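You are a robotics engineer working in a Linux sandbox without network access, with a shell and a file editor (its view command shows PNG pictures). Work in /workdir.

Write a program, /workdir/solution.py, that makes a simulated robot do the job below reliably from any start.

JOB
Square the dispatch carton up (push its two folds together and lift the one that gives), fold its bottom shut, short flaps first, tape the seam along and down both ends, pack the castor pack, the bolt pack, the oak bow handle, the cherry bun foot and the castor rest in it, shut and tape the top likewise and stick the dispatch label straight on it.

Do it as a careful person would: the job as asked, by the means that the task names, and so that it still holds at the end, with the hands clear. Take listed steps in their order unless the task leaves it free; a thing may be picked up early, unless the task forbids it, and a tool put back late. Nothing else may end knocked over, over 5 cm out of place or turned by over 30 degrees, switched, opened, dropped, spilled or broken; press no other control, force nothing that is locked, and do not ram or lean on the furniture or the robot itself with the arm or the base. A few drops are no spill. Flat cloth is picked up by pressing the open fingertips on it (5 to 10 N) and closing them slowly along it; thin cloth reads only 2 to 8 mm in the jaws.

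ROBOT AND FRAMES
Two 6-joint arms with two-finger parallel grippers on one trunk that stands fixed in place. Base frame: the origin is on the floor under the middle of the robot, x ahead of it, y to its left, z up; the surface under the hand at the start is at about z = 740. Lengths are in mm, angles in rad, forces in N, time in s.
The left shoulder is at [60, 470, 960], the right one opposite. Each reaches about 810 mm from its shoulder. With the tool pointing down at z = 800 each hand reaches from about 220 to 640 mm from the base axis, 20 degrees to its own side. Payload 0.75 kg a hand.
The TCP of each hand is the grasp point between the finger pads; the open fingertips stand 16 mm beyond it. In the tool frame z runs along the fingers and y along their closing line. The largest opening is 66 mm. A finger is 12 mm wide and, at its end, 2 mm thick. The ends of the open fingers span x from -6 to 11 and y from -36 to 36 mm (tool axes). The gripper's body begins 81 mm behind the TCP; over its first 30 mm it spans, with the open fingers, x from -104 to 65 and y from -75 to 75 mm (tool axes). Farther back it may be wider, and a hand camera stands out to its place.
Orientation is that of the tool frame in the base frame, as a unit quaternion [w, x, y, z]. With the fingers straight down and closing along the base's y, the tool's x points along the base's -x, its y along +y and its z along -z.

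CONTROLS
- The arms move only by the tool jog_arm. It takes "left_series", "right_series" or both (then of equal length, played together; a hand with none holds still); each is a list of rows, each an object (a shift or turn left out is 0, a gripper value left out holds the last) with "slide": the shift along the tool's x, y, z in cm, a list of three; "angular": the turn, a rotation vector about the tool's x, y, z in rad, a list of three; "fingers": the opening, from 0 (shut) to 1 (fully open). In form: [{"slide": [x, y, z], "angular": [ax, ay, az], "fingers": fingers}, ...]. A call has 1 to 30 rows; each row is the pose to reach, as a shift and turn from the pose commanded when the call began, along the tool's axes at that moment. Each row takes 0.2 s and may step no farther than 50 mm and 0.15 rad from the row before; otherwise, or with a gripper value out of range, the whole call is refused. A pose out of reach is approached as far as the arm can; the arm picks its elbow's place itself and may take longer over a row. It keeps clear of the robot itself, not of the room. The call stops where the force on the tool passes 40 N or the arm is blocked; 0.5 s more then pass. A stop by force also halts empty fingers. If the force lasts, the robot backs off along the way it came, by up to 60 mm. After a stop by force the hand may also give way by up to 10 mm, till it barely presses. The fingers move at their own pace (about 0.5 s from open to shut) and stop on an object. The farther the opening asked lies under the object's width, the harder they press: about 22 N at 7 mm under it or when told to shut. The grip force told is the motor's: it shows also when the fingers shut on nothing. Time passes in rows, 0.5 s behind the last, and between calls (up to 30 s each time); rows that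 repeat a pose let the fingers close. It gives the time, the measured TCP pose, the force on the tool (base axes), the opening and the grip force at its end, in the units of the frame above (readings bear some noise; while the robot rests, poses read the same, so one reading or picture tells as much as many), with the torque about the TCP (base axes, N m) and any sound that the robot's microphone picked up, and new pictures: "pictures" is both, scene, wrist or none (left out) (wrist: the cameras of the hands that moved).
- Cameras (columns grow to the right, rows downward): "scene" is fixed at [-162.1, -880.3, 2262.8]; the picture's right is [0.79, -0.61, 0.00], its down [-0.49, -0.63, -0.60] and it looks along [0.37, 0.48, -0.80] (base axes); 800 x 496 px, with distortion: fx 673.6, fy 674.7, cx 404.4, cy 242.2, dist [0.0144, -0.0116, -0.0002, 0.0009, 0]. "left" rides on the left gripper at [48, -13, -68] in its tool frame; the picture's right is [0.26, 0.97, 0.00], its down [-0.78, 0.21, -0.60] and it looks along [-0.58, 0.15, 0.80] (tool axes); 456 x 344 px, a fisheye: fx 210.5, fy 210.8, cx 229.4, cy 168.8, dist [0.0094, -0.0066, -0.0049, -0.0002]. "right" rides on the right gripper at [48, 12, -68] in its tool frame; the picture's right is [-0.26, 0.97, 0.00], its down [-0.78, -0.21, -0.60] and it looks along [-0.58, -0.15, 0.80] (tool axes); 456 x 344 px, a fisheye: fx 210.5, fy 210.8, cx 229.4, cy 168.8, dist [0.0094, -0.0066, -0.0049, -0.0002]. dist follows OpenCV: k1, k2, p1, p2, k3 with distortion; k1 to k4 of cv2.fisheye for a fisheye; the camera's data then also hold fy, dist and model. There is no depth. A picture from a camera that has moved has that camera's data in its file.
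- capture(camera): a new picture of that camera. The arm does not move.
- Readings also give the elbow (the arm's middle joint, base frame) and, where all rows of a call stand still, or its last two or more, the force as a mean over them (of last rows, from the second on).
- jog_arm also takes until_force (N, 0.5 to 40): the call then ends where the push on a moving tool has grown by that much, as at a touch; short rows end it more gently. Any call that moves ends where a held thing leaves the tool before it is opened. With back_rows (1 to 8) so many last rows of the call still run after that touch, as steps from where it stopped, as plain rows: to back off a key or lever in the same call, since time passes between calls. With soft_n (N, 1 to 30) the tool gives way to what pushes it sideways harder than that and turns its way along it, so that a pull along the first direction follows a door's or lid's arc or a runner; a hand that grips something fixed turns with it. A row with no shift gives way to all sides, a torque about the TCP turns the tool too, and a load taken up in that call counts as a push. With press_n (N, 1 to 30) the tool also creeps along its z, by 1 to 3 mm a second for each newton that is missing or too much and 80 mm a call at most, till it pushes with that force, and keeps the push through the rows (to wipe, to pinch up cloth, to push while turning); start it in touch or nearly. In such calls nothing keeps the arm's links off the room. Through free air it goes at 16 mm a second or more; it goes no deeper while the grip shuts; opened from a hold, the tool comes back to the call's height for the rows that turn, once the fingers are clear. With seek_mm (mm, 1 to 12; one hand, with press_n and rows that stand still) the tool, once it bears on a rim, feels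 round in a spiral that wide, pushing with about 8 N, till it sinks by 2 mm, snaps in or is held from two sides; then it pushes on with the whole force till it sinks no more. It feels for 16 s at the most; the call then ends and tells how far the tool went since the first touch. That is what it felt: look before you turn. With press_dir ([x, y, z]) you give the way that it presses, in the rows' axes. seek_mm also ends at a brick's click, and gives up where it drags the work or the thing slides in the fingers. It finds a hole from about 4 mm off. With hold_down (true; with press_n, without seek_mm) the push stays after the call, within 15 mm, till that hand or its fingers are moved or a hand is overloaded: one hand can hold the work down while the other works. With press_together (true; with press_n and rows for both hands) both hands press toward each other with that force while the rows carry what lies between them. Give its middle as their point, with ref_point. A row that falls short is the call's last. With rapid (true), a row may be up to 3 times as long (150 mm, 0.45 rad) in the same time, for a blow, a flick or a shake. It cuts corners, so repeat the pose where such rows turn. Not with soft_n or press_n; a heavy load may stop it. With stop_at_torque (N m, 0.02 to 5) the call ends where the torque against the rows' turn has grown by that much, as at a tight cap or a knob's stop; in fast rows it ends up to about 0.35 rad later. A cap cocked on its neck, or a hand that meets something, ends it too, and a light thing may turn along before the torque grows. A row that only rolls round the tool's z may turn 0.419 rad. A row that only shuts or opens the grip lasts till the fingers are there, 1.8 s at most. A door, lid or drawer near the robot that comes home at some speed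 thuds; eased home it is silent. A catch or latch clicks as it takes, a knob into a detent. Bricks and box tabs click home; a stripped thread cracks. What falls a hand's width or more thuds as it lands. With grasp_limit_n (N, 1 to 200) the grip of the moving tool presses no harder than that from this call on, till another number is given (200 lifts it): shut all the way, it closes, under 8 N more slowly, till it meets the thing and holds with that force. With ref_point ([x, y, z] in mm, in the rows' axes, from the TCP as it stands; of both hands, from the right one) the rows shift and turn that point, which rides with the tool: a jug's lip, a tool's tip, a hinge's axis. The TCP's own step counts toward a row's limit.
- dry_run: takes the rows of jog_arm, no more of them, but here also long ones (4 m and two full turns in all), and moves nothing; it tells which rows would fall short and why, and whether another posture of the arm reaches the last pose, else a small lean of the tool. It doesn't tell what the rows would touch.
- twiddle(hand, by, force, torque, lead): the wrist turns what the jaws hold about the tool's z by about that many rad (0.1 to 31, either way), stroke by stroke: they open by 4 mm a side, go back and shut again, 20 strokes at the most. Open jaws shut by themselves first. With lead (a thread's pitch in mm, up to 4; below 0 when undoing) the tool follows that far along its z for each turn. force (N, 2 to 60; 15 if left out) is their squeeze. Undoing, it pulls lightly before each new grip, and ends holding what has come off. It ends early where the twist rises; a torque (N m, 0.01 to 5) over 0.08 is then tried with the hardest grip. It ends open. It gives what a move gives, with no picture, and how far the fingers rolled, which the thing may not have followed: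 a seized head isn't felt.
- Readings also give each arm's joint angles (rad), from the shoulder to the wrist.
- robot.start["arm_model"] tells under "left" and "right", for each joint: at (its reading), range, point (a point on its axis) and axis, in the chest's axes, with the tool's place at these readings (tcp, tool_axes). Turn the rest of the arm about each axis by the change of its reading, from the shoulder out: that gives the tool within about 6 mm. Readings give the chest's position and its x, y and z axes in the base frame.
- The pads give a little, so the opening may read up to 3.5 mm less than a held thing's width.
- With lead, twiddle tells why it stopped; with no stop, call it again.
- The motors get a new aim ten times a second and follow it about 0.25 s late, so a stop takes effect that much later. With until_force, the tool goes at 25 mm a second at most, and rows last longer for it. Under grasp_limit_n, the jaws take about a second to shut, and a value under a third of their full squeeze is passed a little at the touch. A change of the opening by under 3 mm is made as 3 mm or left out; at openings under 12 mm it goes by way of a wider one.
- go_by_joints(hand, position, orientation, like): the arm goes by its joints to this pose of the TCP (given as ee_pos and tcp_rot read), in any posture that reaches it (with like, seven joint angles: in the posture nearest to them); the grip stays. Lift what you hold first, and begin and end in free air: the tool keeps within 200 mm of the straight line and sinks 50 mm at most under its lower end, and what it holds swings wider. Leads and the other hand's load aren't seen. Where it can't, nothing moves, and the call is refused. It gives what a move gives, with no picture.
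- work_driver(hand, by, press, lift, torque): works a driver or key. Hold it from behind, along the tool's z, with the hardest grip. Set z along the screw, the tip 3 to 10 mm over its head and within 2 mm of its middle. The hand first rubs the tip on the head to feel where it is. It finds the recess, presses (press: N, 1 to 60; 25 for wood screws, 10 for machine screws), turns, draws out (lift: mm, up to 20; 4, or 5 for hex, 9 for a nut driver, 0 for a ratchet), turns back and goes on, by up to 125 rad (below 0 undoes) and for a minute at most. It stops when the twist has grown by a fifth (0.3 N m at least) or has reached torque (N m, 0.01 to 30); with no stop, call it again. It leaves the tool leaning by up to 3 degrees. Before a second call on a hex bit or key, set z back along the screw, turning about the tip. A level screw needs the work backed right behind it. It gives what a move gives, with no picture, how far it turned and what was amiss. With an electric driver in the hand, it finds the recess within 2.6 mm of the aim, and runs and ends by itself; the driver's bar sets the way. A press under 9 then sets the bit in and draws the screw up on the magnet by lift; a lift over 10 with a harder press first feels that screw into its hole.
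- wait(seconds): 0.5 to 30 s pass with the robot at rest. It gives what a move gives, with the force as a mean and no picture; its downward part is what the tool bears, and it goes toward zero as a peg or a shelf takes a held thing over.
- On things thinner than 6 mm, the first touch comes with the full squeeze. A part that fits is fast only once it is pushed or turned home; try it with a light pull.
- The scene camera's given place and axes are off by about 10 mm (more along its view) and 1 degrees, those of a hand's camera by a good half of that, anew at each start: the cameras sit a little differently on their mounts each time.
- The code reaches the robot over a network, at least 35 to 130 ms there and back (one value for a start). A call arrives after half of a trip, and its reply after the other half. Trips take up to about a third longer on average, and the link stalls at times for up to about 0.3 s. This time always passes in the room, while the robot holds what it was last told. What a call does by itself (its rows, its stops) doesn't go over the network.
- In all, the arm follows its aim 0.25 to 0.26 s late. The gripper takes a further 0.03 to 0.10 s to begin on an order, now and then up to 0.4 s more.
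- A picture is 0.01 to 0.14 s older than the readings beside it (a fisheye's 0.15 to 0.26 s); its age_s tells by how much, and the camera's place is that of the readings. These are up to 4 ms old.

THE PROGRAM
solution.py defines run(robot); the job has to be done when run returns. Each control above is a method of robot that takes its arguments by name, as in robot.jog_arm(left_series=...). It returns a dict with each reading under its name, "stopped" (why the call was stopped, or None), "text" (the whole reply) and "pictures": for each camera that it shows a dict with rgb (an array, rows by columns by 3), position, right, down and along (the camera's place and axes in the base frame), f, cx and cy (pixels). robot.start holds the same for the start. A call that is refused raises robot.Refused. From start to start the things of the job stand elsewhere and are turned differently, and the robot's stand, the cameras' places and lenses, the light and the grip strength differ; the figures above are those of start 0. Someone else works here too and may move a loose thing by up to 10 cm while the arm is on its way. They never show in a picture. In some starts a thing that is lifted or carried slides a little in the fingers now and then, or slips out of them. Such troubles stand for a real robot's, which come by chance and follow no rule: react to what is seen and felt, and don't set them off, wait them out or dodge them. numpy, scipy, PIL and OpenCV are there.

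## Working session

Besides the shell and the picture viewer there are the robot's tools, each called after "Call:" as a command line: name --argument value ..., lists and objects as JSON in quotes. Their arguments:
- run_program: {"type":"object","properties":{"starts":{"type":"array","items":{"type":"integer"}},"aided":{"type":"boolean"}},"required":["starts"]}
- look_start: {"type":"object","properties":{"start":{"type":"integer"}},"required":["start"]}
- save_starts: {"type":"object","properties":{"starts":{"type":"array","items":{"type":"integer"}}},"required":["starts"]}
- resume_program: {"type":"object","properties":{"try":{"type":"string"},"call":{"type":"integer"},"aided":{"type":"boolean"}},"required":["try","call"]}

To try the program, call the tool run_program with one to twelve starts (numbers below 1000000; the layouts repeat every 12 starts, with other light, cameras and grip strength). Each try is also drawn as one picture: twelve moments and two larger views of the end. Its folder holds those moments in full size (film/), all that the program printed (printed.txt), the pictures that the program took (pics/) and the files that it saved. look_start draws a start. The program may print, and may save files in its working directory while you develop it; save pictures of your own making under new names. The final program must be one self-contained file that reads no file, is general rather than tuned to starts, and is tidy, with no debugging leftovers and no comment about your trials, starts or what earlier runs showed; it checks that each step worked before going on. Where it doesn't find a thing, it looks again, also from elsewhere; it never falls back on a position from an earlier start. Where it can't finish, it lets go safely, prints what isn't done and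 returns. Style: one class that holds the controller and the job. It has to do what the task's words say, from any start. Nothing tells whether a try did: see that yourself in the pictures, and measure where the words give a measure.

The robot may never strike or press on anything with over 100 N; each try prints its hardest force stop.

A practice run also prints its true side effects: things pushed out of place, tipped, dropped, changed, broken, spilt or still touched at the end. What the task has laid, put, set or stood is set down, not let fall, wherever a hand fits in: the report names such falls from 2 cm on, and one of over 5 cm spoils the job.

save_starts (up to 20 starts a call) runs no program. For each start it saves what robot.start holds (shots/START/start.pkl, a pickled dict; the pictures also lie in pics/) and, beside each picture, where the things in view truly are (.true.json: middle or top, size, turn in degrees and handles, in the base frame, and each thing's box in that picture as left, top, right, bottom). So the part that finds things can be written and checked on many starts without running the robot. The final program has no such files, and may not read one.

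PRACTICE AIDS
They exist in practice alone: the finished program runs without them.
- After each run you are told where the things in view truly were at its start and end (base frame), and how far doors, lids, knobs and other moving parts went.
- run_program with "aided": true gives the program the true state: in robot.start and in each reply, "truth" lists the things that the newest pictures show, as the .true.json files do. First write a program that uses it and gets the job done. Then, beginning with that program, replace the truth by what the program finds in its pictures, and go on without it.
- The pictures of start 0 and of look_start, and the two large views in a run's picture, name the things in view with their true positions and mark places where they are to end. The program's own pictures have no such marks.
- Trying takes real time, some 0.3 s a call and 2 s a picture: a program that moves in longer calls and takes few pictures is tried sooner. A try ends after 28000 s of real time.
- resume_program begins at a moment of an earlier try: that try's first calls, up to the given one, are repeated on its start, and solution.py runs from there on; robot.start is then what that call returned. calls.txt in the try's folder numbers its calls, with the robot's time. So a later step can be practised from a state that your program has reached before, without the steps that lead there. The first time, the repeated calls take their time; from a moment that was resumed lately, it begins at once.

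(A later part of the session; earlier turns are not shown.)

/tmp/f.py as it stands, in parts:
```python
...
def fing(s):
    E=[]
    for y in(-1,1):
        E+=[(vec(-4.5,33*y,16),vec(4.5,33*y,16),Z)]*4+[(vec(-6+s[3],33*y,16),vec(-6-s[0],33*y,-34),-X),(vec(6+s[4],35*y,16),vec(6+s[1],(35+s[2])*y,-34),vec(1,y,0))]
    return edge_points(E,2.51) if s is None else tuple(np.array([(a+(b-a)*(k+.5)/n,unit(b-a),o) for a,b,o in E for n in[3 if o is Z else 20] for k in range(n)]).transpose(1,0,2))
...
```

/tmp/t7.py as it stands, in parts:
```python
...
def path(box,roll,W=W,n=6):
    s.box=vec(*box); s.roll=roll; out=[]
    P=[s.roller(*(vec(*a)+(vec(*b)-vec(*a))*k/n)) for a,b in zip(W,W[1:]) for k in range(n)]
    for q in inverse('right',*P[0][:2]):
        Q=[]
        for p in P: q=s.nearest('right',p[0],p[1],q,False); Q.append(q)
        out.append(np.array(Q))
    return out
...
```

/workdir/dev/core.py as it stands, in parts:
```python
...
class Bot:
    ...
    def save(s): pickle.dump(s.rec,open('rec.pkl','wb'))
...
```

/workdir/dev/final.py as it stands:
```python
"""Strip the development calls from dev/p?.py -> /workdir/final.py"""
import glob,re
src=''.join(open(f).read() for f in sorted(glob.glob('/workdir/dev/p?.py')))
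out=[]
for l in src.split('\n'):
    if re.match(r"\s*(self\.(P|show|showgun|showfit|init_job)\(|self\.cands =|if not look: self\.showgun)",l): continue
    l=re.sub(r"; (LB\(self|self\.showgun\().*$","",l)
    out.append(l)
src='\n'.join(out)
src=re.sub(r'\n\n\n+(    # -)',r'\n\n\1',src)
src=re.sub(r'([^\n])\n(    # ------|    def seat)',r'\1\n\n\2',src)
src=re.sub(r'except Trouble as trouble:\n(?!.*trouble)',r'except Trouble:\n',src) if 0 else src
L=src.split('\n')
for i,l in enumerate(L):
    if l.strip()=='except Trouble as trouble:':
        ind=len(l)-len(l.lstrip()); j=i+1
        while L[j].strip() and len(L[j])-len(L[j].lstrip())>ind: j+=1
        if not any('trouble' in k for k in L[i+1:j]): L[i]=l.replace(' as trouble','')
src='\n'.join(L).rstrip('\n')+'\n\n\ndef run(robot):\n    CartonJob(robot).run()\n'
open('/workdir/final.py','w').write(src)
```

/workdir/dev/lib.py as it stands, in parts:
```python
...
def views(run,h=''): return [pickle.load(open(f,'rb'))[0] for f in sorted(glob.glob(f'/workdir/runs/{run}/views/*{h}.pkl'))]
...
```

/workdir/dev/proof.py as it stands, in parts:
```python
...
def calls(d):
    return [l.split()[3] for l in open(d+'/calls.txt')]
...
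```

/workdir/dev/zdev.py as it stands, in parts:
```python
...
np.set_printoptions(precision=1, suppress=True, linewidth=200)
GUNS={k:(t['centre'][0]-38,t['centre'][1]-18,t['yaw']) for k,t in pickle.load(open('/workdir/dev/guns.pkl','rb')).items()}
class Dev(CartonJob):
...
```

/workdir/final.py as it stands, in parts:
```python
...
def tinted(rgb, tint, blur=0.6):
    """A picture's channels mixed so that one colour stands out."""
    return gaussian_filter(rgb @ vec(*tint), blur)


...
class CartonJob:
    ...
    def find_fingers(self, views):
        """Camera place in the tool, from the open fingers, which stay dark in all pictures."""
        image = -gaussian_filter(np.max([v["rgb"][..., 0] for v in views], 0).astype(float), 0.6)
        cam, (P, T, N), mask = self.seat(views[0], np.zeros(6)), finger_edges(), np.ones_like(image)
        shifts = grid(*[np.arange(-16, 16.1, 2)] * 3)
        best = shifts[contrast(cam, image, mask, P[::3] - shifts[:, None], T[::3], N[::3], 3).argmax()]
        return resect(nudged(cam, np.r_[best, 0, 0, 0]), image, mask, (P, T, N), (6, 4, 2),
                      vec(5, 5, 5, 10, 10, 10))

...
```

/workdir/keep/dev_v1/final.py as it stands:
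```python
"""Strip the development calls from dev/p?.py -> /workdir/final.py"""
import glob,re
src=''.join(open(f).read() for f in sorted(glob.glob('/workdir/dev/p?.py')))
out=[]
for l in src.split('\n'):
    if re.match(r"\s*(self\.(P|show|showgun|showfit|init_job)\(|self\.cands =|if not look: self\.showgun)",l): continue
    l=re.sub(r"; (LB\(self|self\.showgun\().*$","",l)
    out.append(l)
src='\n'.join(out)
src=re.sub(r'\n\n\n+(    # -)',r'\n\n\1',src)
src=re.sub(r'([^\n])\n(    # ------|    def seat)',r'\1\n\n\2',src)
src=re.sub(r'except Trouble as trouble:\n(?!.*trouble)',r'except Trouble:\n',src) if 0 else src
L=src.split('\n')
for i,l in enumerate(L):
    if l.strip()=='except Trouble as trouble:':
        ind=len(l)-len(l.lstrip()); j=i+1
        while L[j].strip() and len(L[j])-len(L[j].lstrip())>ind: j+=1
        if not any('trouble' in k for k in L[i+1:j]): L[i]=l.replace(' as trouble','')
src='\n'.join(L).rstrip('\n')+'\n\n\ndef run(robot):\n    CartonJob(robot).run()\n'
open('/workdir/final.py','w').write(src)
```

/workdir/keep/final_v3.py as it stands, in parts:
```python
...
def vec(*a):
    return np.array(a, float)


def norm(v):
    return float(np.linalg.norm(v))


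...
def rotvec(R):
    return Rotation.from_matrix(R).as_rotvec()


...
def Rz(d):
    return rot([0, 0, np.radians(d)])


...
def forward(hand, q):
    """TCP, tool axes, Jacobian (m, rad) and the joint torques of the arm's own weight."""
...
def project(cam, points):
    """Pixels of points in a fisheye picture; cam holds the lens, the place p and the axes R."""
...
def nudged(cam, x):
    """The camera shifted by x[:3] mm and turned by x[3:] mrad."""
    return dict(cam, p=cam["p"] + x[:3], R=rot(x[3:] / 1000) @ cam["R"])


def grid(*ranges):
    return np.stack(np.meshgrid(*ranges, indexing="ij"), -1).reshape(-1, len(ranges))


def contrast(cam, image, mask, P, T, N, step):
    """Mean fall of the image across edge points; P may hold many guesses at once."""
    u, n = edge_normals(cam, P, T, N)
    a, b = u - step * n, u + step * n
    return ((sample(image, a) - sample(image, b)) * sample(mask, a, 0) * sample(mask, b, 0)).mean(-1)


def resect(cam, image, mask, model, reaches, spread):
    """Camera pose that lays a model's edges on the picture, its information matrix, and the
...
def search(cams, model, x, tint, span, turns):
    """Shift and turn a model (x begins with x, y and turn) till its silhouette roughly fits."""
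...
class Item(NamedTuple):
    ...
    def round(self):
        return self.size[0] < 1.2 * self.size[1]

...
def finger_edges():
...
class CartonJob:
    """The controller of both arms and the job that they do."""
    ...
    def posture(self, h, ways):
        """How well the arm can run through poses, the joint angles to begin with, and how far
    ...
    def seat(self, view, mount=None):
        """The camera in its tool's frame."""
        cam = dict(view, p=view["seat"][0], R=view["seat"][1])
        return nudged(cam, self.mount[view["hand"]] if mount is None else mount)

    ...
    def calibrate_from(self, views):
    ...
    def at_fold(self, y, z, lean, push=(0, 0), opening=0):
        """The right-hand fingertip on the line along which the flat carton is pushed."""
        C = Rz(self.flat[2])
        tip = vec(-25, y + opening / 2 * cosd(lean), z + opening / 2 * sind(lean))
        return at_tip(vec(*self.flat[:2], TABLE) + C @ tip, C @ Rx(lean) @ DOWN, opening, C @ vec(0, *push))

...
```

View /tmp/f.png

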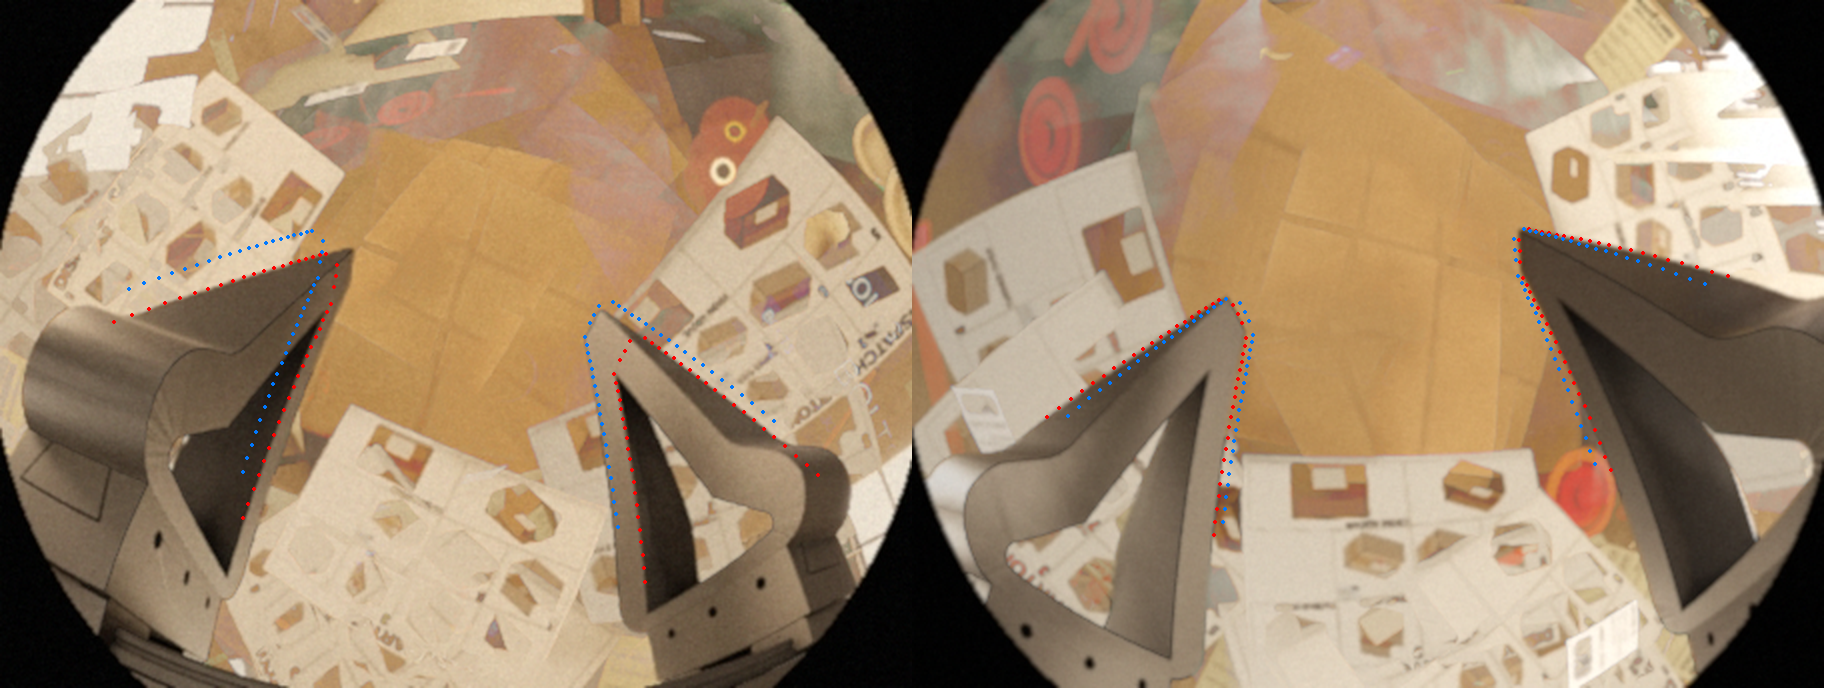

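```bash
cd /workdir && cat runs/109_start99/pics/005_*.json | head -c 700; echo; nproc; cat > dev/tfing2.py <<'E'
import sys,glob,json,pickle,os,numpy as np,importlib.util
os.environ['OMP_NUM_THREADS']='1'
from PIL import Image
from multiprocessing import Pool
from scipy.ndimage import gaussian_filter
sp=importlib.util.spec_from_file_location('S','/workdir/keep/final_v3.py'); S=importlib.util.module_from_spec(sp); sys.modules['S']=S; sp.loader.exec_module(S)
np.set_printoptions(precision=1,suppress=True,linewidth=200)
ref={h:pickle.load(open(glob.glob('/workdir/runs/110_start99/views/*_%s.pkl'%h[0])[0],'rb'))[0] for h in S.HANDS}
def load(d,h):
    fs=[f for f in sorted(glob.glob(f'{d}/pics/*_{h}.png')) if not os.path.basename(f).startswith('000')][:7]
    J=json.load(open(fs[0][:-3]+'json'))
    return [dict(ref[h],rgb=np.array(Image.open(f).convert('RGB')),**{k:J[k] for k in('f','fy','cx','cy','dist')}) for f in fs]
def fitit(views,image):
    image=-gaussian_filter(image,0.6)
    cam=dict(views[0],p=views[0]['seat'][0],R=views[0]['seat'][1]); (P,T,N),mask=S.finger_edges(),np.ones_like(image)
    shifts=S.grid(*[np.arange(-16,16.1,2)]*3)
    best=shifts[S.contrast(cam,image,mask,P[::3]-shifts[:,None],T[::3],N[::3],3).argmax()]
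    c,info,share=S.resect(S.nudged(cam,np.r_[best,0,0,0]),image,mask,(P,T,N),(6,4,2),S.vec(5,5,5,10,10,10))
    return share,S.project(c,P),np.r_[c['p']-cam['p'],S.rotvec(c['R']@cam['R'].T)*1000]
def one(a):
    v=load(*a); A=np.array([x['rgb'] for x in v],float); R,B=A[...,0],A[...,2]
    ims=dict(max=R.max(0),mean=R.mean(0),chroma=(R-B).max(0),tan=(R-0.6*B).max(0),tanmean=(R-0.6*B).mean(0),mix=R.mean(0)+(R-B).max(0))
    return a,{k:fitit(v,im) for k,im in ims.items()}
if __name__=='__main__':
    ds={d.split('start')[1]:d for p in('076','092','097','103','108','109') for d in glob.glob(f'/workdir/runs/{p}_start*') if len(glob.glob(d+'/pics/*_left.png'))>8}
    res=Pool(4).map(one,[(d,h) for d in ds.values() for h in S.HANDS]); pickle.dump(res,open('/tmp/fing.pkl','wb'))
    print(len(res))
    for k in res[0][1]:
        sh=np.array([r[k][0] for _,r in res]); dev=np.array([np.linalg.norm(r[k][1]-np.median([x[1] for x in r.values()],0),axis=1).mean() for _,r in res])
        print(k,'share',np.percentile(sh*100,[0,2,10,50,90]),'dev px',np.percentile(dev,[50,90,98,100]),'bad',[(a[0].split('/')[-1],a[1][0],round(d,1),round(s,2)) for (a,_),d,s in zip(res,dev,sh) if d>1.2])
E
time python3 dev/tfing2.py
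```

```text
{"position": [320.9, 168.9, 1131.0], "right": [-0.0029, 0.8767, -0.4809], "down": [0.9063, 0.2056, 0.3692], "along": [0.4226, -0.4347, -0.7952], "f": 210.5, "cx": 229.4, "cy": 168.8, "fy": 210.8, "dist": [0.0094, -0.0066, -0.0049, -0.0002], "model": "fisheye", "age_s": 0.182}
2
136
max share [ 69.2  82.8  88.5  96.2 100. ] dev px [ 0.7  1.4  2.2 22.8] bad [('076_start18', 'l', np.float64(1.4), np.float64(0.88)), ('076_start18', 'r', np.float64(1.5), np.float64(0.96)), ('076_start28', 'r', np.float64(1.4), np.float64(0.96)), ('092_start49', 'l', np.float64(1.7), np.float64(1.0)), ('092_start58', 'l', np.float64(1.4), np.float64(0.99)), ('092_start55', 'r', np.float64(1.6), np.float64(1.0)), ('092_start54', 'l', np.float64(17.6), np.float64(0.77)), ('092_start51', 'r', np.float64(1.7), np.float64(0.93)), ('103_start75', 'l', np.float64(1.3), np.float64(0.96)), ('103_start79', 'r', np.float64(2.0), np.float64(1.0)), ('103_start73', 'l', np.float64(1.6), np.float64(0.84)), ('103_start78', 'r', np.float64(1.8), np.float64(1.0)), ('103_start77', 'r', np.float64(1.2), np.float64(0.9)), ('108_start87', 'l', np.float64(1.3), np.float64(1.0)), ('108_start87', 'r', np.float64(2.6), np.float64(0.97)), ('108_start89', 'l', np.float64(1.3), np.float64(1.0)), ('109_start99', 'l', np.float64(22.8), np.float64(0.69)), ('109_start99', 'r', np.float64(1.3), np.float64(0.88)), ('109_start103', 'r', np.float64(1.8), np.float64(1.0)), ('109_start97', 'r', np.float64(1.3), np.float64(0.81))]
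mean share [79.8 82.1 85.6 88.5 95.2] dev px [0.2 0.6 1.  1.4] bad [('109_start99', 'r', np.float64(1.4), np.float64(0.88))]
chroma share [71.2 73.1 75.5 84.6 90.4] dev px [0.2 0.9 1.3 1.8] bad [('076_start22', 'l', np.float64(1.2), np.float64(0.75)), ('092_start57', 'l', np.float64(1.3), np.float64(0.83)), ('103_start81', 'l', np.float64(1.2), np.float64(0.76)), ('103_start77', 'r', np.float64(1.4), np.float64(0.71)), ('108_start90', 'l', np.float64(1.3), np.float64(0.75)), ('108_start89', 'r', np.float64(1.2), np.float64(0.77)), ('109_start99', 'l', np.float64(1.8), np.float64(0.9)), ('109_start107', 'l', np.float64(1.7), np.float64(0.79)), ('109_start104', 'l', np.float64(1.2), np.float64(0.73))]
tan share [81.7 84.6 88.5 95.2 99. ] dev px [0.5 1.  1.4 2.2] bad [('076_start28', 'r', np.float64(1.2), np.float64(0.94)), ('092_start49', 'l', np.float64(1.2), np.float64(0.88)), ('092_start54', 'l', np.float64(1.5), np.float64(0.99)), ('097_start62', 'r', np.float64(1.3), np.float64(0.96)), ('103_start83', 'l', np.float64(1.3), np.float64(0.95)), ('103_start79', 'r', np.float64(1.6), np.float64(0.99)), ('109_start99', 'l', np.float64(2.2), np.float64(1.0)), ('109_start103', 'r', np.float64(1.3), np.float64(0.99)), ('109_start97', 'r', np.float64(1.3), np.float64(0.83))]
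tanmean share [76.9 80.2 84.6 88.5 95.2] dev px [0.2 0.7 1.1 1.1] bad []
mix share [76.9 80.8 86.1 88.5 96.2] dev px [0.1 0.5 0.6 1. ] bad []
real	0m37.093s
user	1m10.587s
sys	0m1.997s
```

```bash
cd /workdir && cat > dev/tcal.py <<'E'
import os; os.environ['OMP_NUM_THREADS']='1'; os.environ['OPENBLAS_NUM_THREADS']='1'
import sys,glob,pickle,re,numpy as np,importlib.util
from multiprocessing import Pool
from scipy.ndimage import gaussian_filter
sp=importlib.util.spec_from_file_location('S','/workdir/keep/final_v3.py'); S=importlib.util.module_from_spec(sp); sys.modules['S']=S; sp.loader.exec_module(S)
np.set_printoptions(precision=1,suppress=True,linewidth=200)
from types import SimpleNamespace as NS
st=pickle.load(open('/workdir/shots/11/start.pkl','rb'))
IM=dict(max=lambda R,B:R.max(0),tanmean=lambda R,B:(R-.6*B).mean(0),tan=lambda R,B:(R-.6*B).max(0))
def one(d):
    V=[pickle.load(open(f,'rb'))[0] for f in sorted(glob.glob(d+'/views/*.pkl'))[:14]]; out={}; q={}
    for k,f in IM.items():
        j=S.CartonJob(NS(start=st))
        def ff(views):
            A=np.array([x['rgb'] for x in views],float); image=-gaussian_filter(f(A[...,0],A[...,2]),.6)
            cam,(P,T,N),mask=j.seat(views[0],np.zeros(6)),S.finger_edges(),np.ones_like(image)
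            shifts=S.grid(*[np.arange(-16,16.1,2)]*3)
            best=shifts[S.contrast(cam,image,mask,P[::3]-shifts[:,None],T[::3],N[::3],3).argmax()]
            return S.resect(S.nudged(cam,np.r_[best,0,0,0]),image,mask,(P,T,N),(6,4,2),S.vec(5,5,5,10,10,10))
        j.find_fingers=ff; flat=j.calibrate_from(V); j.flat=np.r_[flat,2]
        if not q: q={h:j.posture(h,[w])[1]-j.offset[h] for h,w in (('left',j.at_fold(128,0,-30)),('right',j.at_fold(-300,0,20)))}
        out[k]=np.array([S.Rz(-flat[2])@((lambda p,R,*_:p+16*R[:,2])(*S.forward(h,q[h]+j.offset[h]))-S.vec(*flat[:2],740)) for h in S.HANDS])
    m=re.search(r'table \[\s*(\S+)\s+(\S+?)\s*\] \[\s*(\S+)\s+(\S+?)\s*\]',open(d+'/log.txt').read())
    z=np.array([float(m[2]),float(m[4])]) if m else np.full(2,np.nan)
    return d,z,{k:v-out['max'] for k,v in out.items()}
if __name__=='__main__':
    res=Pool(2).map(one,['runs/110_start99','runs/092_start54']+sorted(glob.glob('runs/097_start*'))+['runs/092_start%d'%k for k in(49,51,55,58)])
    for d,z,o in res[:2]: print(d,z,{k:v.round(1).tolist() for k,v in o.items()})
    for k in IM:
        Z=np.array([z+o[k][:,2] for _,z,o in res[1:]]); D=np.array([o[k] for _,z,o in res[2:]])
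        print(k,'table z mean',Z.mean(0),'sd',Z.std(0).round(2),'shift mean',D.mean(0).ravel(),'sd',D.std(0).ravel())
E
time python3 dev/tcal.py
```

```text
runs/110_start99 [nan nan] {'max': [[0.0, 0.0, 0.0], [0.0, 0.0, 0.0]], 'tanmean': [[2.9, -7.3, -8.2], [2.7, -1.8, 0.2]], 'tan': [[3.3, -8.3, -9.5], [3.0, -1.5, -0.6]]}
runs/092_start54 [0.8 2.1] {'max': [[0.0, 0.0, 0.0], [0.0, 0.0, 0.0]], 'tanmean': [[-0.3, 0.6, 0.6], [-0.4, -0.3, 0.6]], 'tan': [[-0.1, 0.2, 0.1], [-0.1, -0.0, 0.1]]}
max table z mean [0.4 1. ] sd [0.8 0.9] shift mean [0. 0. 0. 0. 0. 0.] sd [0. 0. 0. 0. 0. 0.]
tanmean table z mean [0.8 1.4] sd [0.8 0.9] shift mean [-0.1 -0.1  0.3 -0.1 -0.2  0.4] sd [0.1 0.2 0.2 0.1 0.2 0.3]
tan table z mean [0.5 1.1] sd [0.7 0.8] shift mean [-0.  -0.   0.1 -0.  -0.1  0.1] sd [0.1 0.2 0.2 0.  0.1 0.2]
real	2m12.899s
user	4m18.120s
sys	0m1.855s
```

```bash
cd /workdir && python3 - <<'E'
import sys; sys.path.insert(0,'/workdir/dev'); from ed import *
sub('p2','''        """Camera place in the tool, from the open fingers, which stay dark in all pictures."""
        image = -gaussian_filter(np.max([v["rgb"][..., 0] for v in views], 0).astype(float), 0.6)
''','''        """Camera place in the tool, from the open fingers. In the mean of several pictures they are
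        dark and grey against the card, whatever glare a single one has."""
        image = -np.mean([tinted(v["rgb"], (1, 0, -0.6)) for v in views], 0)
''')
E
python3 dev/proof.py /tmp/pa.png runs/109_start9[678] runs/109_start10[0-2] && python3 dev/proof.py /tmp/pb.png runs/109_start10[3-7]; python3 - <<'E'
from PIL import Image
a,b=Image.open('/tmp/pa.png'),Image.open('/tmp/pb.png')
M=Image.new('RGB',(a.width,a.height+b.height)); M.paste(a,(0,0)); M.paste(b,(0,a.height)); M=M.resize((int(M.width*.72),int(M.height*.72)),Image.LANCZOS); M.save('/tmp/pa.png'); print(M.size)
E
```

```text
(1313, 1813)
```

View /tmp/pa.png

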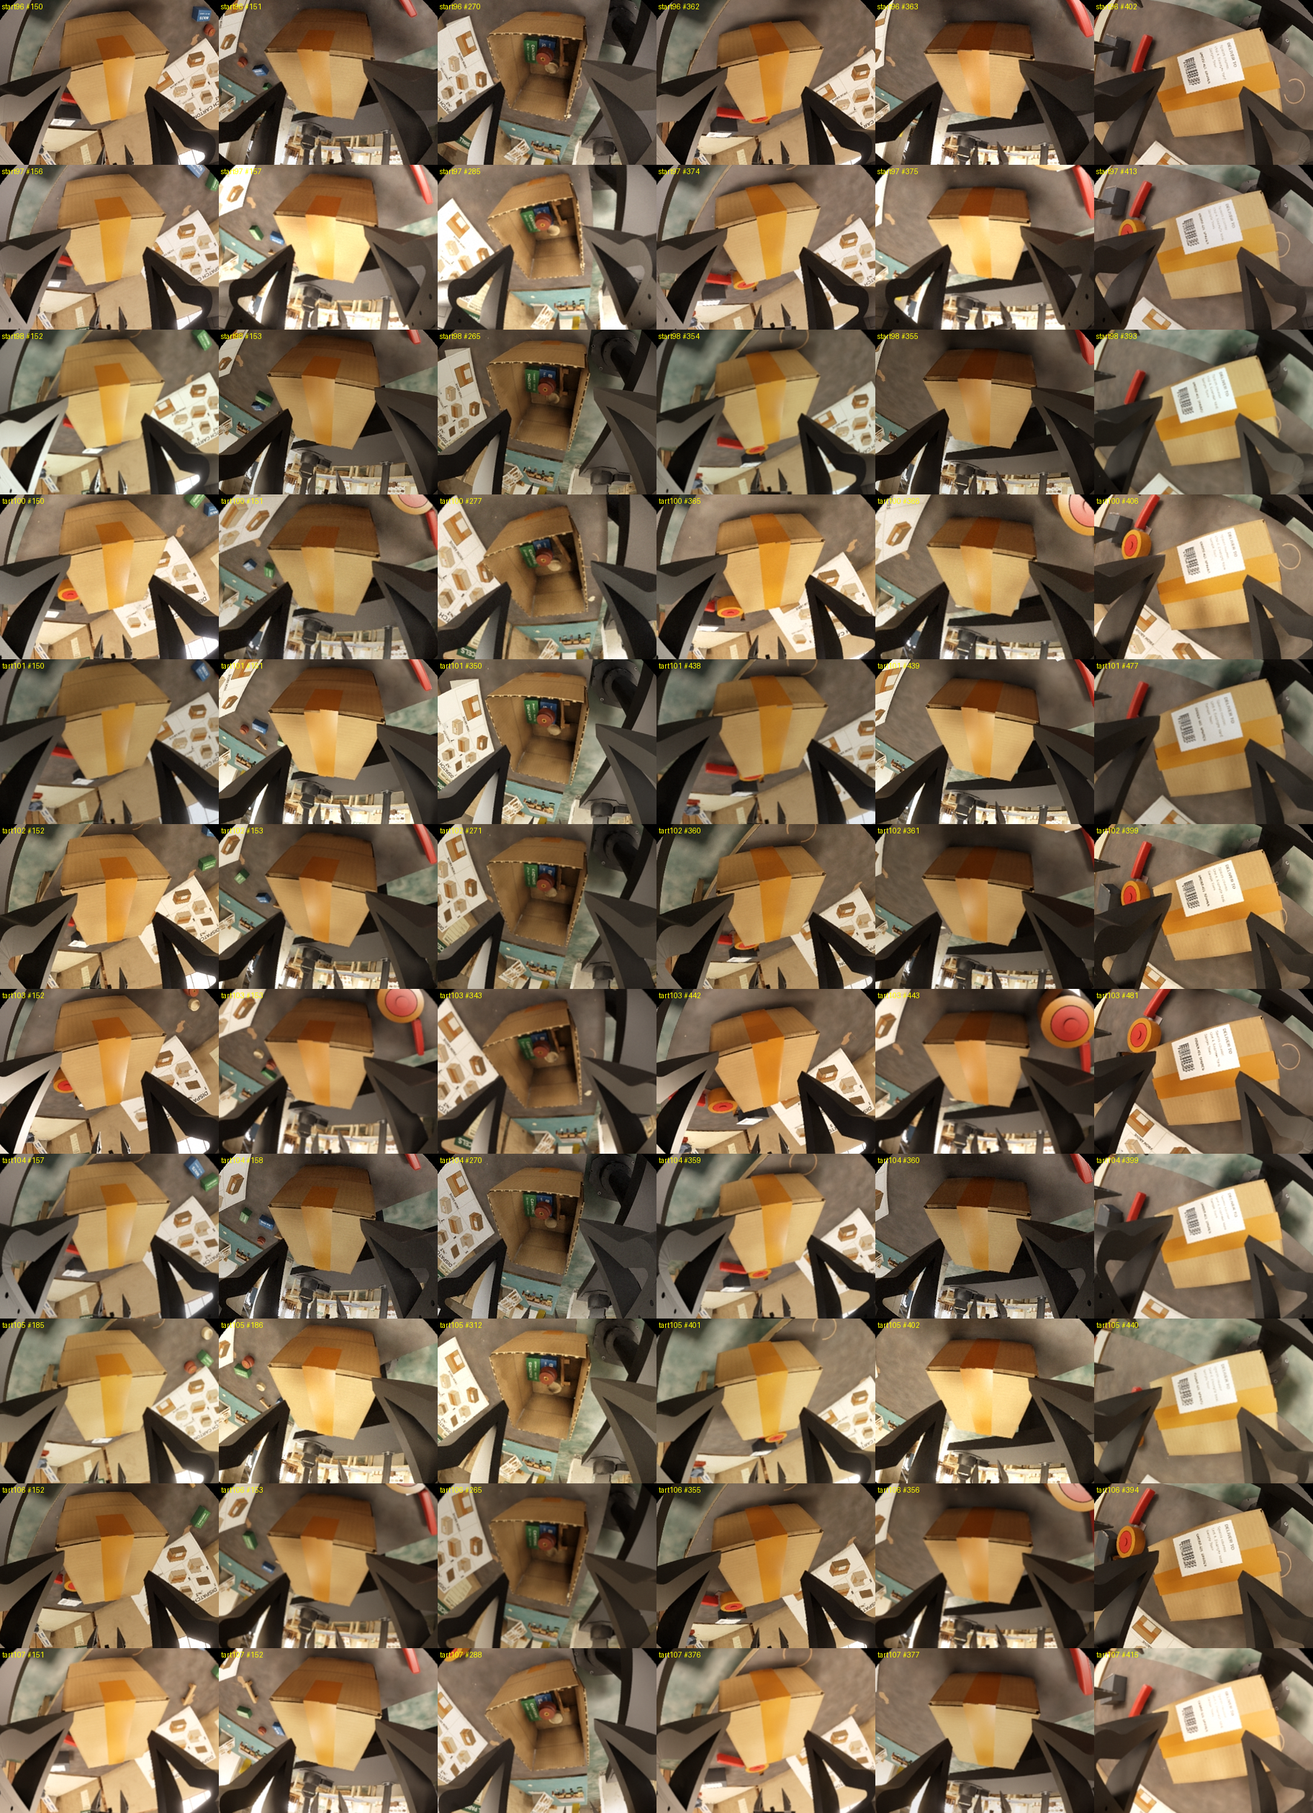

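```bash
cd /workdir && grep -n "def pic" -A10 dev/proof.py | head -14; python3 - <<'E'
import json,glob,numpy as np
for f in sorted(glob.glob('/workdir/runs/108_start95/pics/*_right.json')):
    n=int(f.split('/')[-1][:3])
    if 205<n<245:
        J=json.load(open(f)); print(n,J['position'],'right heading %.0f'%np.degrees(np.arctan2(J['right'][1],J['right'][0])),J['right'],J['along'])
E
python3 dev/final.py && cp final.py solution.py && cp final.py keep/final_v4.py && diff keep/final_v3.py solution.py
```

```text
5:def pic(d, n):
6-    f = [p for p in sorted(glob.glob(f'{d}/pics/*.png')) if not os.path.basename(p).startswith('000')]
7-    k = sum(c == 'capture' for c in calls(d)[:n])
8-    return Image.open(f[k - 1]).convert('RGB')
9-def frames(d):
10-    c = calls(d)
11-    s = ''.join({'capture': 'c', 'jog_arm': 'j', 'wait': 'w'}.get(k, 'o') for k in c)
12-    waits = [i for i, k in enumerate(s) if k == 'w']
13-    bare = [m for m in re.finditer(r'cc[jo]{1,3}cc[jo]{1,3}c[jo]', s) if m.start() > waits[2]]
14-    out = []
15-    first = [m for m in bare if m.start() < waits[-2]][0]
206 [329.1, -211.3, 1087.3] right heading 152 [-0.8761, 0.4618, 0.1385] [0.3037, 0.7519, -0.5852]
218 [327.6, -208.4, 1100.4] right heading -178 [-0.9641, -0.0402, -0.2625] [0.1356, 0.7754, -0.6167]
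230 [328.4, -206.3, 1101.7] right heading -177 [-0.9634, -0.0422, -0.2649] [0.1347, 0.7779, -0.6137]
827,828c827,829
<         """Camera place in the tool, from the open fingers, which stay dark in all pictures."""
<         image = -gaussian_filter(np.max([v["rgb"][..., 0] for v in views], 0).astype(float), 0.6)
---
>         """Camera place in the tool, from the open fingers. In the mean of several pictures they are
>         dark and grey against the card, whatever glare a single one has."""
>         image = -np.mean([tinted(v["rgb"], (1, 0, -0.6)) for v in views], 0)
```

```bash
cd /workdir && python3 - <<'E'
import sys; sys.path.insert(0,'/workdir/dev')
from proof import *
import json,numpy as np
d='runs/108_start95'
f=[p for p in sorted(glob.glob(f'{d}/pics/*.png')) if not os.path.basename(p).startswith('000')]
for n in (231,238):
    p=f[sum(c=='capture' for c in calls(d)[:n])-1]; J=json.load(open(p[:-3]+'json')); print(n,p,J['position'],J['right'],J['along'])
E
```

```text
231 runs/108_start95/pics/269_right.png [328.2, -205.5, 1101.2] [-0.9636, -0.0459, -0.2636] [0.1311, 0.7777, -0.6148]
238 runs/108_start95/pics/276_right.png [331.3, -213.1, 1099.6] [-0.9717, 0.2246, -0.074] [0.2235, 0.7696, -0.5981]
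```

Call:
run_program --starts '[108,109,110,111,112,113,114,115,116,117,118,119]'

```text
start 108: the program ran to its end; ended at 762 s after 392 calls; force stops 0; side effects: none; picture: runs/111_start108/film.png
truly, at the start (base frame, mm): dispatch carton middle [472.0, 57.0, 742.0], turned -105.0 degrees; castor pack middle [459.0, 400.0, 757.0], turned 156.0 degrees; dispatch carton inside top [429.0, 69.0, 828.0], turned -105.0 degrees; bolt pack middle [565.0, 266.0, 755.0], turned -123.0 degrees; oak bow handle middle [423.0, 285.0, 755.0], turned 104.0 degrees; cherry bun foot middle [670.0, 282.0, 759.0], turned -176.0 degrees; castor rest middle [324.0, 363.0, 749.0], turned -139.0 degrees; dispatch label middle [462.0, -498.0, 815.0], turned -86.0 degrees; dispatch carton back bottom flap middle [336.0, -82.0, 752.0], turned to 0.0 degrees (shut 90.0, open 0.0); dispatch carton left bottom flap middle [395.0, 115.0, 749.0], turned to 0.0 degrees (shut 90.0, open 0.0); dispatch carton right bottom flap middle [331.0, -116.0, 745.0], turned to -0.0 degrees (shut 90.0, open 0.0); dispatch carton left wall middle [481.0, 91.0, 749.0], turned to 2.0 degrees (shut 90.0, open 0.0); dispatch carton back wall middle [427.0, -107.0, 752.0], turned to 178.0 degrees (shut 90.0, open 0.0); dispatch carton front bottom flap middle [382.0, 82.0, 742.0], turned to 0.0 degrees (shut 90.0, open 0.0); dispatch carton right wall middle [417.0, -141.0, 745.0], turned to 2.0 degrees (shut 90.0, open 0.0); dispatch carton left top flap middle [568.0, 67.0, 749.0], turned to 0.0 degrees (shut 90.0, open 0.0)
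truly, at the end (base frame, mm): dispatch carton middle [476.0, 13.0, 792.0], turned -46.0 degrees; dispatch label middle [381.0, -78.0, 845.0], turned 44.0 degrees; dispatch carton back top flap middle [382.0, -78.0, 843.0], turned to 90.2 degrees (shut 90.0, open 0.0); dispatch carton front top flap middle [445.0, -17.0, 843.0], turned to 90.2 degrees (shut 90.0, open 0.0); dispatch carton left top flap middle [359.0, 10.0, 839.0], turned to 89.9 degrees (shut 90.0, open 0.0); dispatch carton right top flap middle [468.0, -104.0, 839.0], turned to 89.9 degrees (shut 90.0, open 0.0); dispatch carton back wall middle [351.0, -108.0, 792.0], turned to 90.4 degrees (shut 90.0, open 0.0); dispatch carton left wall middle [329.0, 41.0, 792.0], turned to 89.6 degrees (shut 90.0, open 0.0); dispatch carton right wall middle [498.0, -135.0, 792.0], turned to 89.6 degrees (shut 90.0, open 0.0); red tape gun middle [535.0, -317.0, 769.0], turned 0.0 degrees; label feeder middle [488.0, -496.0, 777.0], turned -86.0 degrees
truly, parts that move: dispatch carton back bottom flap turns from 90 (shut) to 0 (open) degrees: 0 at the start, -1.5 to 90.3 on the way, 90 at the end; dispatch carton left bottom flap turns from 90 (shut) to 0 (open) degrees: 0 at the start, 0 to 147.4 on the way, 89.7 at the end; dispatch carton right bottom flap turns from 90 (shut) to 0 (open) degrees: -0 at the start, -0 to 147.1 on the way, 89.7 at the end; dispatch carton left wall turns from 90 (shut) to 0 (open) degrees: 2 at the start, 2 to 135 on the way, 89.6 at the end; dispatch carton back wall turns from 90 (shut) to 0 (open) degrees: 178 at the start, 45 to 178 on the way, 90.4 at the end; dispatch carton front bottom flap turns from 90 (shut) to 0 (open) degrees: 0 at the start, -1.5 to 90.3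 on the way, 90 at the end; dispatch carton right wall turns from 90 (shut) to 0 (open) degrees: 2 at the start, 2 to 135 on the way, 89.6 at the end; dispatch carton left top flap turns from 90 (shut) to 0 (open) degrees: 0 at the start, 0 to 147 on the way, 89.9 at the end
The carton is packed, taped and labelled.

start 109: the program ran to its end; ended at 860 s after 442 calls; force stops 0; side effects: none; picture: runs/111_start109/film.png
truly, at the start (base frame, mm): dispatch carton middle [424.0, 24.0, 742.0], turned -74.0 degrees; castor pack middle [605.0, 327.0, 757.0], turned 137.0 degrees; dispatch carton inside top [381.0, 11.0, 828.0], turned -74.0 degrees; bolt pack middle [493.0, 248.0, 755.0], turned 21.0 degrees; oak bow handle middle [442.0, 413.0, 755.0], turned 50.0 degrees; cherry bun foot middle [310.0, 375.0, 759.0], turned -11.0 degrees; castor rest middle [387.0, 275.0, 749.0], turned 28.0 degrees; dispatch label middle [418.0, -533.0, 815.0], turned -76.0 degrees; dispatch carton front bottom flap middle [334.0, -3.0, 742.0], turned to 0.0 degrees (shut 90.0, open 0.0); dispatch carton back bottom flap middle [382.0, -165.0, 752.0], turned to 0.0 degrees (shut 90.0, open 0.0); dispatch carton left bottom flap middle [328.0, 32.0, 749.0], turned to 0.0 degrees (shut 90.0, open 0.0); dispatch carton back wall middle [472.0, -139.0, 752.0], turned to 178.0 degrees (shut 90.0, open 0.0); dispatch carton left wall middle [414.0, 58.0, 749.0], turned to 2.0 degrees (shut 90.0, open 0.0); dispatch carton left top flap middle [500.0, 83.0, 749.0], turned to 0.0 degrees (shut 90.0, open 0.0); dispatch carton front top flap middle [514.0, 51.0, 742.0], turned to 0.0 degrees (shut 90.0, open 0.0); dispatch carton back top flap middle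 [562.0, -112.0, 752.0], turned to 0.0 degrees (shut 90.0, open 0.0)
truly, at the end (base frame, mm): dispatch carton middle [469.0, 8.0, 792.0], turned -46.0 degrees; dispatch label middle [369.0, -79.0, 845.0], turned 44.0 degrees; dispatch carton back top flap middle [375.0, -83.0, 843.0], turned to 90.2 degrees (shut 90.0, open 0.0); dispatch carton front top flap middle [438.0, -22.0, 843.0], turned to 90.2 degrees (shut 90.0, open 0.0); dispatch carton left top flap middle [351.0, 4.0, 839.0], turned to 89.9 degrees (shut 90.0, open 0.0); dispatch carton right top flap middle [461.0, -109.0, 839.0], turned to 89.9 degrees (shut 90.0, open 0.0); dispatch carton back wall middle [344.0, -113.0, 792.0], turned to 89.9 degrees (shut 90.0, open 0.0); dispatch carton left wall middle [321.0, 35.0, 792.0], turned to 90.1 degrees (shut 90.0, open 0.0); dispatch carton right wall middle [491.0, -140.0, 792.0], turned to 90.1 degrees (shut 90.0, open 0.0); red tape gun middle [483.0, -341.0, 769.0], turned -1.0 degrees; label feeder middle [445.0, -526.0, 777.0], turned -76.0 degrees
truly, parts that move: dispatch carton front bottom flap turns from 90 (shut) to 0 (open) degrees: 0 at the start, -0.4 to 90.4 on the way, 90 at the end; dispatch carton back bottom flap turns from 90 (shut) to 0 (open) degrees: 0 at the start, 0 to 90.4 on the way, 90 at the end; dispatch carton left bottom flap turns from 90 (shut) to 0 (open) degrees: 0 at the start, 0 to 148 on the way, 89.7 at the end; dispatch carton back wall turns from 90 (shut) to 0 (open) degrees: 178 at the start, 45 to 178 on the way, 89.9 at the end; dispatch carton left wall turns from 90 (shut) to 0 (open) degrees: 2 at the start, 2 to 135 on the way, 90.1 at the end; dispatch carton left top flap turns from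 90 (shut) to 0 (open) degrees: 0 at the start, 0 to 147.1 on the way, 89.9 at the end; dispatch carton front top flap turns from 90 (shut) to 0 (open) degrees: 0 at the start, 0 to 90.3 on the way, 90.2 at the end; dispatch carton back top flap turns from 90 (shut) to 0 (open) degrees: 0 at the start, -1.9 to 90.3 on the way, 90.2 at the end
Setback at 666 s: the tape gun is wrenched in the hand.
The carton is packed, taped and labelled.

start 110: the program ran to its end; ended at 846 s after 441 calls; force stops 0; side effects: none; picture: runs/111_start110/film.png
truly, at the start (base frame, mm): dispatch carton middle [503.0, 18.0, 742.0], turned -106.0 degrees; castor pack middle [547.0, 270.0, 757.0], turned 11.0 degrees; dispatch carton inside top [460.0, 31.0, 828.0], turned -106.0 degrees; bolt pack middle [555.0, 387.0, 755.0], turned 56.0 degrees; oak bow handle middle [427.0, 295.0, 755.0], turned -97.0 degrees; cherry bun foot middle [360.0, 216.0, 759.0], turned -51.0 degrees; castor rest middle [354.0, 338.0, 749.0], turned 138.0 degrees; dispatch label middle [678.0, -512.0, 815.0], turned -82.0 degrees; dispatch carton back bottom flap middle [365.0, -118.0, 752.0], turned to 0.0 degrees (shut 90.0, open 0.0); dispatch carton front bottom flap middle [413.0, 45.0, 742.0], turned to 0.0 degrees (shut 90.0, open 0.0); dispatch carton left bottom flap middle [426.0, 77.0, 749.0], turned to 0.0 degrees (shut 90.0, open 0.0); dispatch carton back wall middle [455.0, -145.0, 752.0], turned to 178.0 degrees (shut 90.0, open 0.0); dispatch carton left wall middle [513.0, 52.0, 749.0], turned to 2.0 degrees (shut 90.0, open 0.0); dispatch carton back top flap middle [545.0, -171.0, 752.0], turned to 0.0 degrees (shut 90.0, open 0.0); dispatch carton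 front top flap middle [593.0, -8.0, 742.0], turned to 0.0 degrees (shut 90.0, open 0.0); dispatch carton left top flap middle [599.0, 27.0, 749.0], turned to 0.0 degrees (shut 90.0, open 0.0)
truly, at the end (base frame, mm): dispatch carton middle [473.0, 9.0, 792.0], turned -45.0 degrees; dispatch label middle [384.0, -85.0, 845.0], turned 45.0 degrees; dispatch carton back top flap middle [381.0, -84.0, 843.0], turned to 90.1 degrees (shut 90.0, open 0.0); dispatch carton left top flap middle [356.0, 3.0, 839.0], turned to 89.9 degrees (shut 90.0, open 0.0); dispatch carton front top flap middle [442.0, -22.0, 843.0], turned to 90.2 degrees (shut 90.0, open 0.0); dispatch carton right top flap middle [467.0, -109.0, 839.0], turned to 89.9 degrees (shut 90.0, open 0.0); dispatch carton back wall middle [350.0, -114.0, 792.0], turned to 90.2 degrees (shut 90.0, open 0.0); dispatch carton left wall middle [325.0, 33.0, 792.0], turned to 89.8 degrees (shut 90.0, open 0.0); dispatch carton right wall middle [497.0, -139.0, 792.0], turned to 89.8 degrees (shut 90.0, open 0.0); red tape gun middle [562.0, -336.0, 769.0], turned -6.0 degrees
truly, parts that move: dispatch carton back bottom flap turns from 90 (shut) to 0 (open) degrees: 0 at the start, -1.1 to 90.3 on the way, 90 at the end; dispatch carton front bottom flap turns from 90 (shut) to 0 (open) degrees: 0 at the start, -0.8 to 90.3 on the way, 90 at the end; dispatch carton left bottom flap turns from 90 (shut) to 0 (open) degrees: 0 at the start, 0 to 147.3 on the way, 89.7 at the end; dispatch carton back wall turns from 90 (shut) to 0 (open) degrees: 178 at the start, 45 to 178 on the way, 90.2 at the end; dispatch carton left wall turns from 90 (shut) to 0 (open) degrees: 2 at the start, 2 to 135 on the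 way, 89.8 at the end; dispatch carton back top flap turns from 90 (shut) to 0 (open) degrees: 0 at the start, -1.5 to 90.3 on the way, 90.1 at the end; dispatch carton front top flap turns from 90 (shut) to 0 (open) degrees: 0 at the start, 0 to 90.3 on the way, 90.2 at the end; dispatch carton left top flap turns from 90 (shut) to 0 (open) degrees: 0 at the start, 0 to 147.1 on the way, 89.9 at the end
Setback at 379 s: a move ended early: stopped in row 9 (left hand): the held thing left the tool; the commanded pose is now the measured one.
Setback at 437 s: a move ended early: stopped in row 5 (left hand): the held thing left the tool; the commanded pose is now the measured one.
Setback at 500 s: the oak bow handle was not gripped properly.
The carton is packed, taped and labelled.

start 111: the program ran to its end; ended at 761 s after 394 calls; force stops 0; side effects: none; picture: runs/111_start111/film.png
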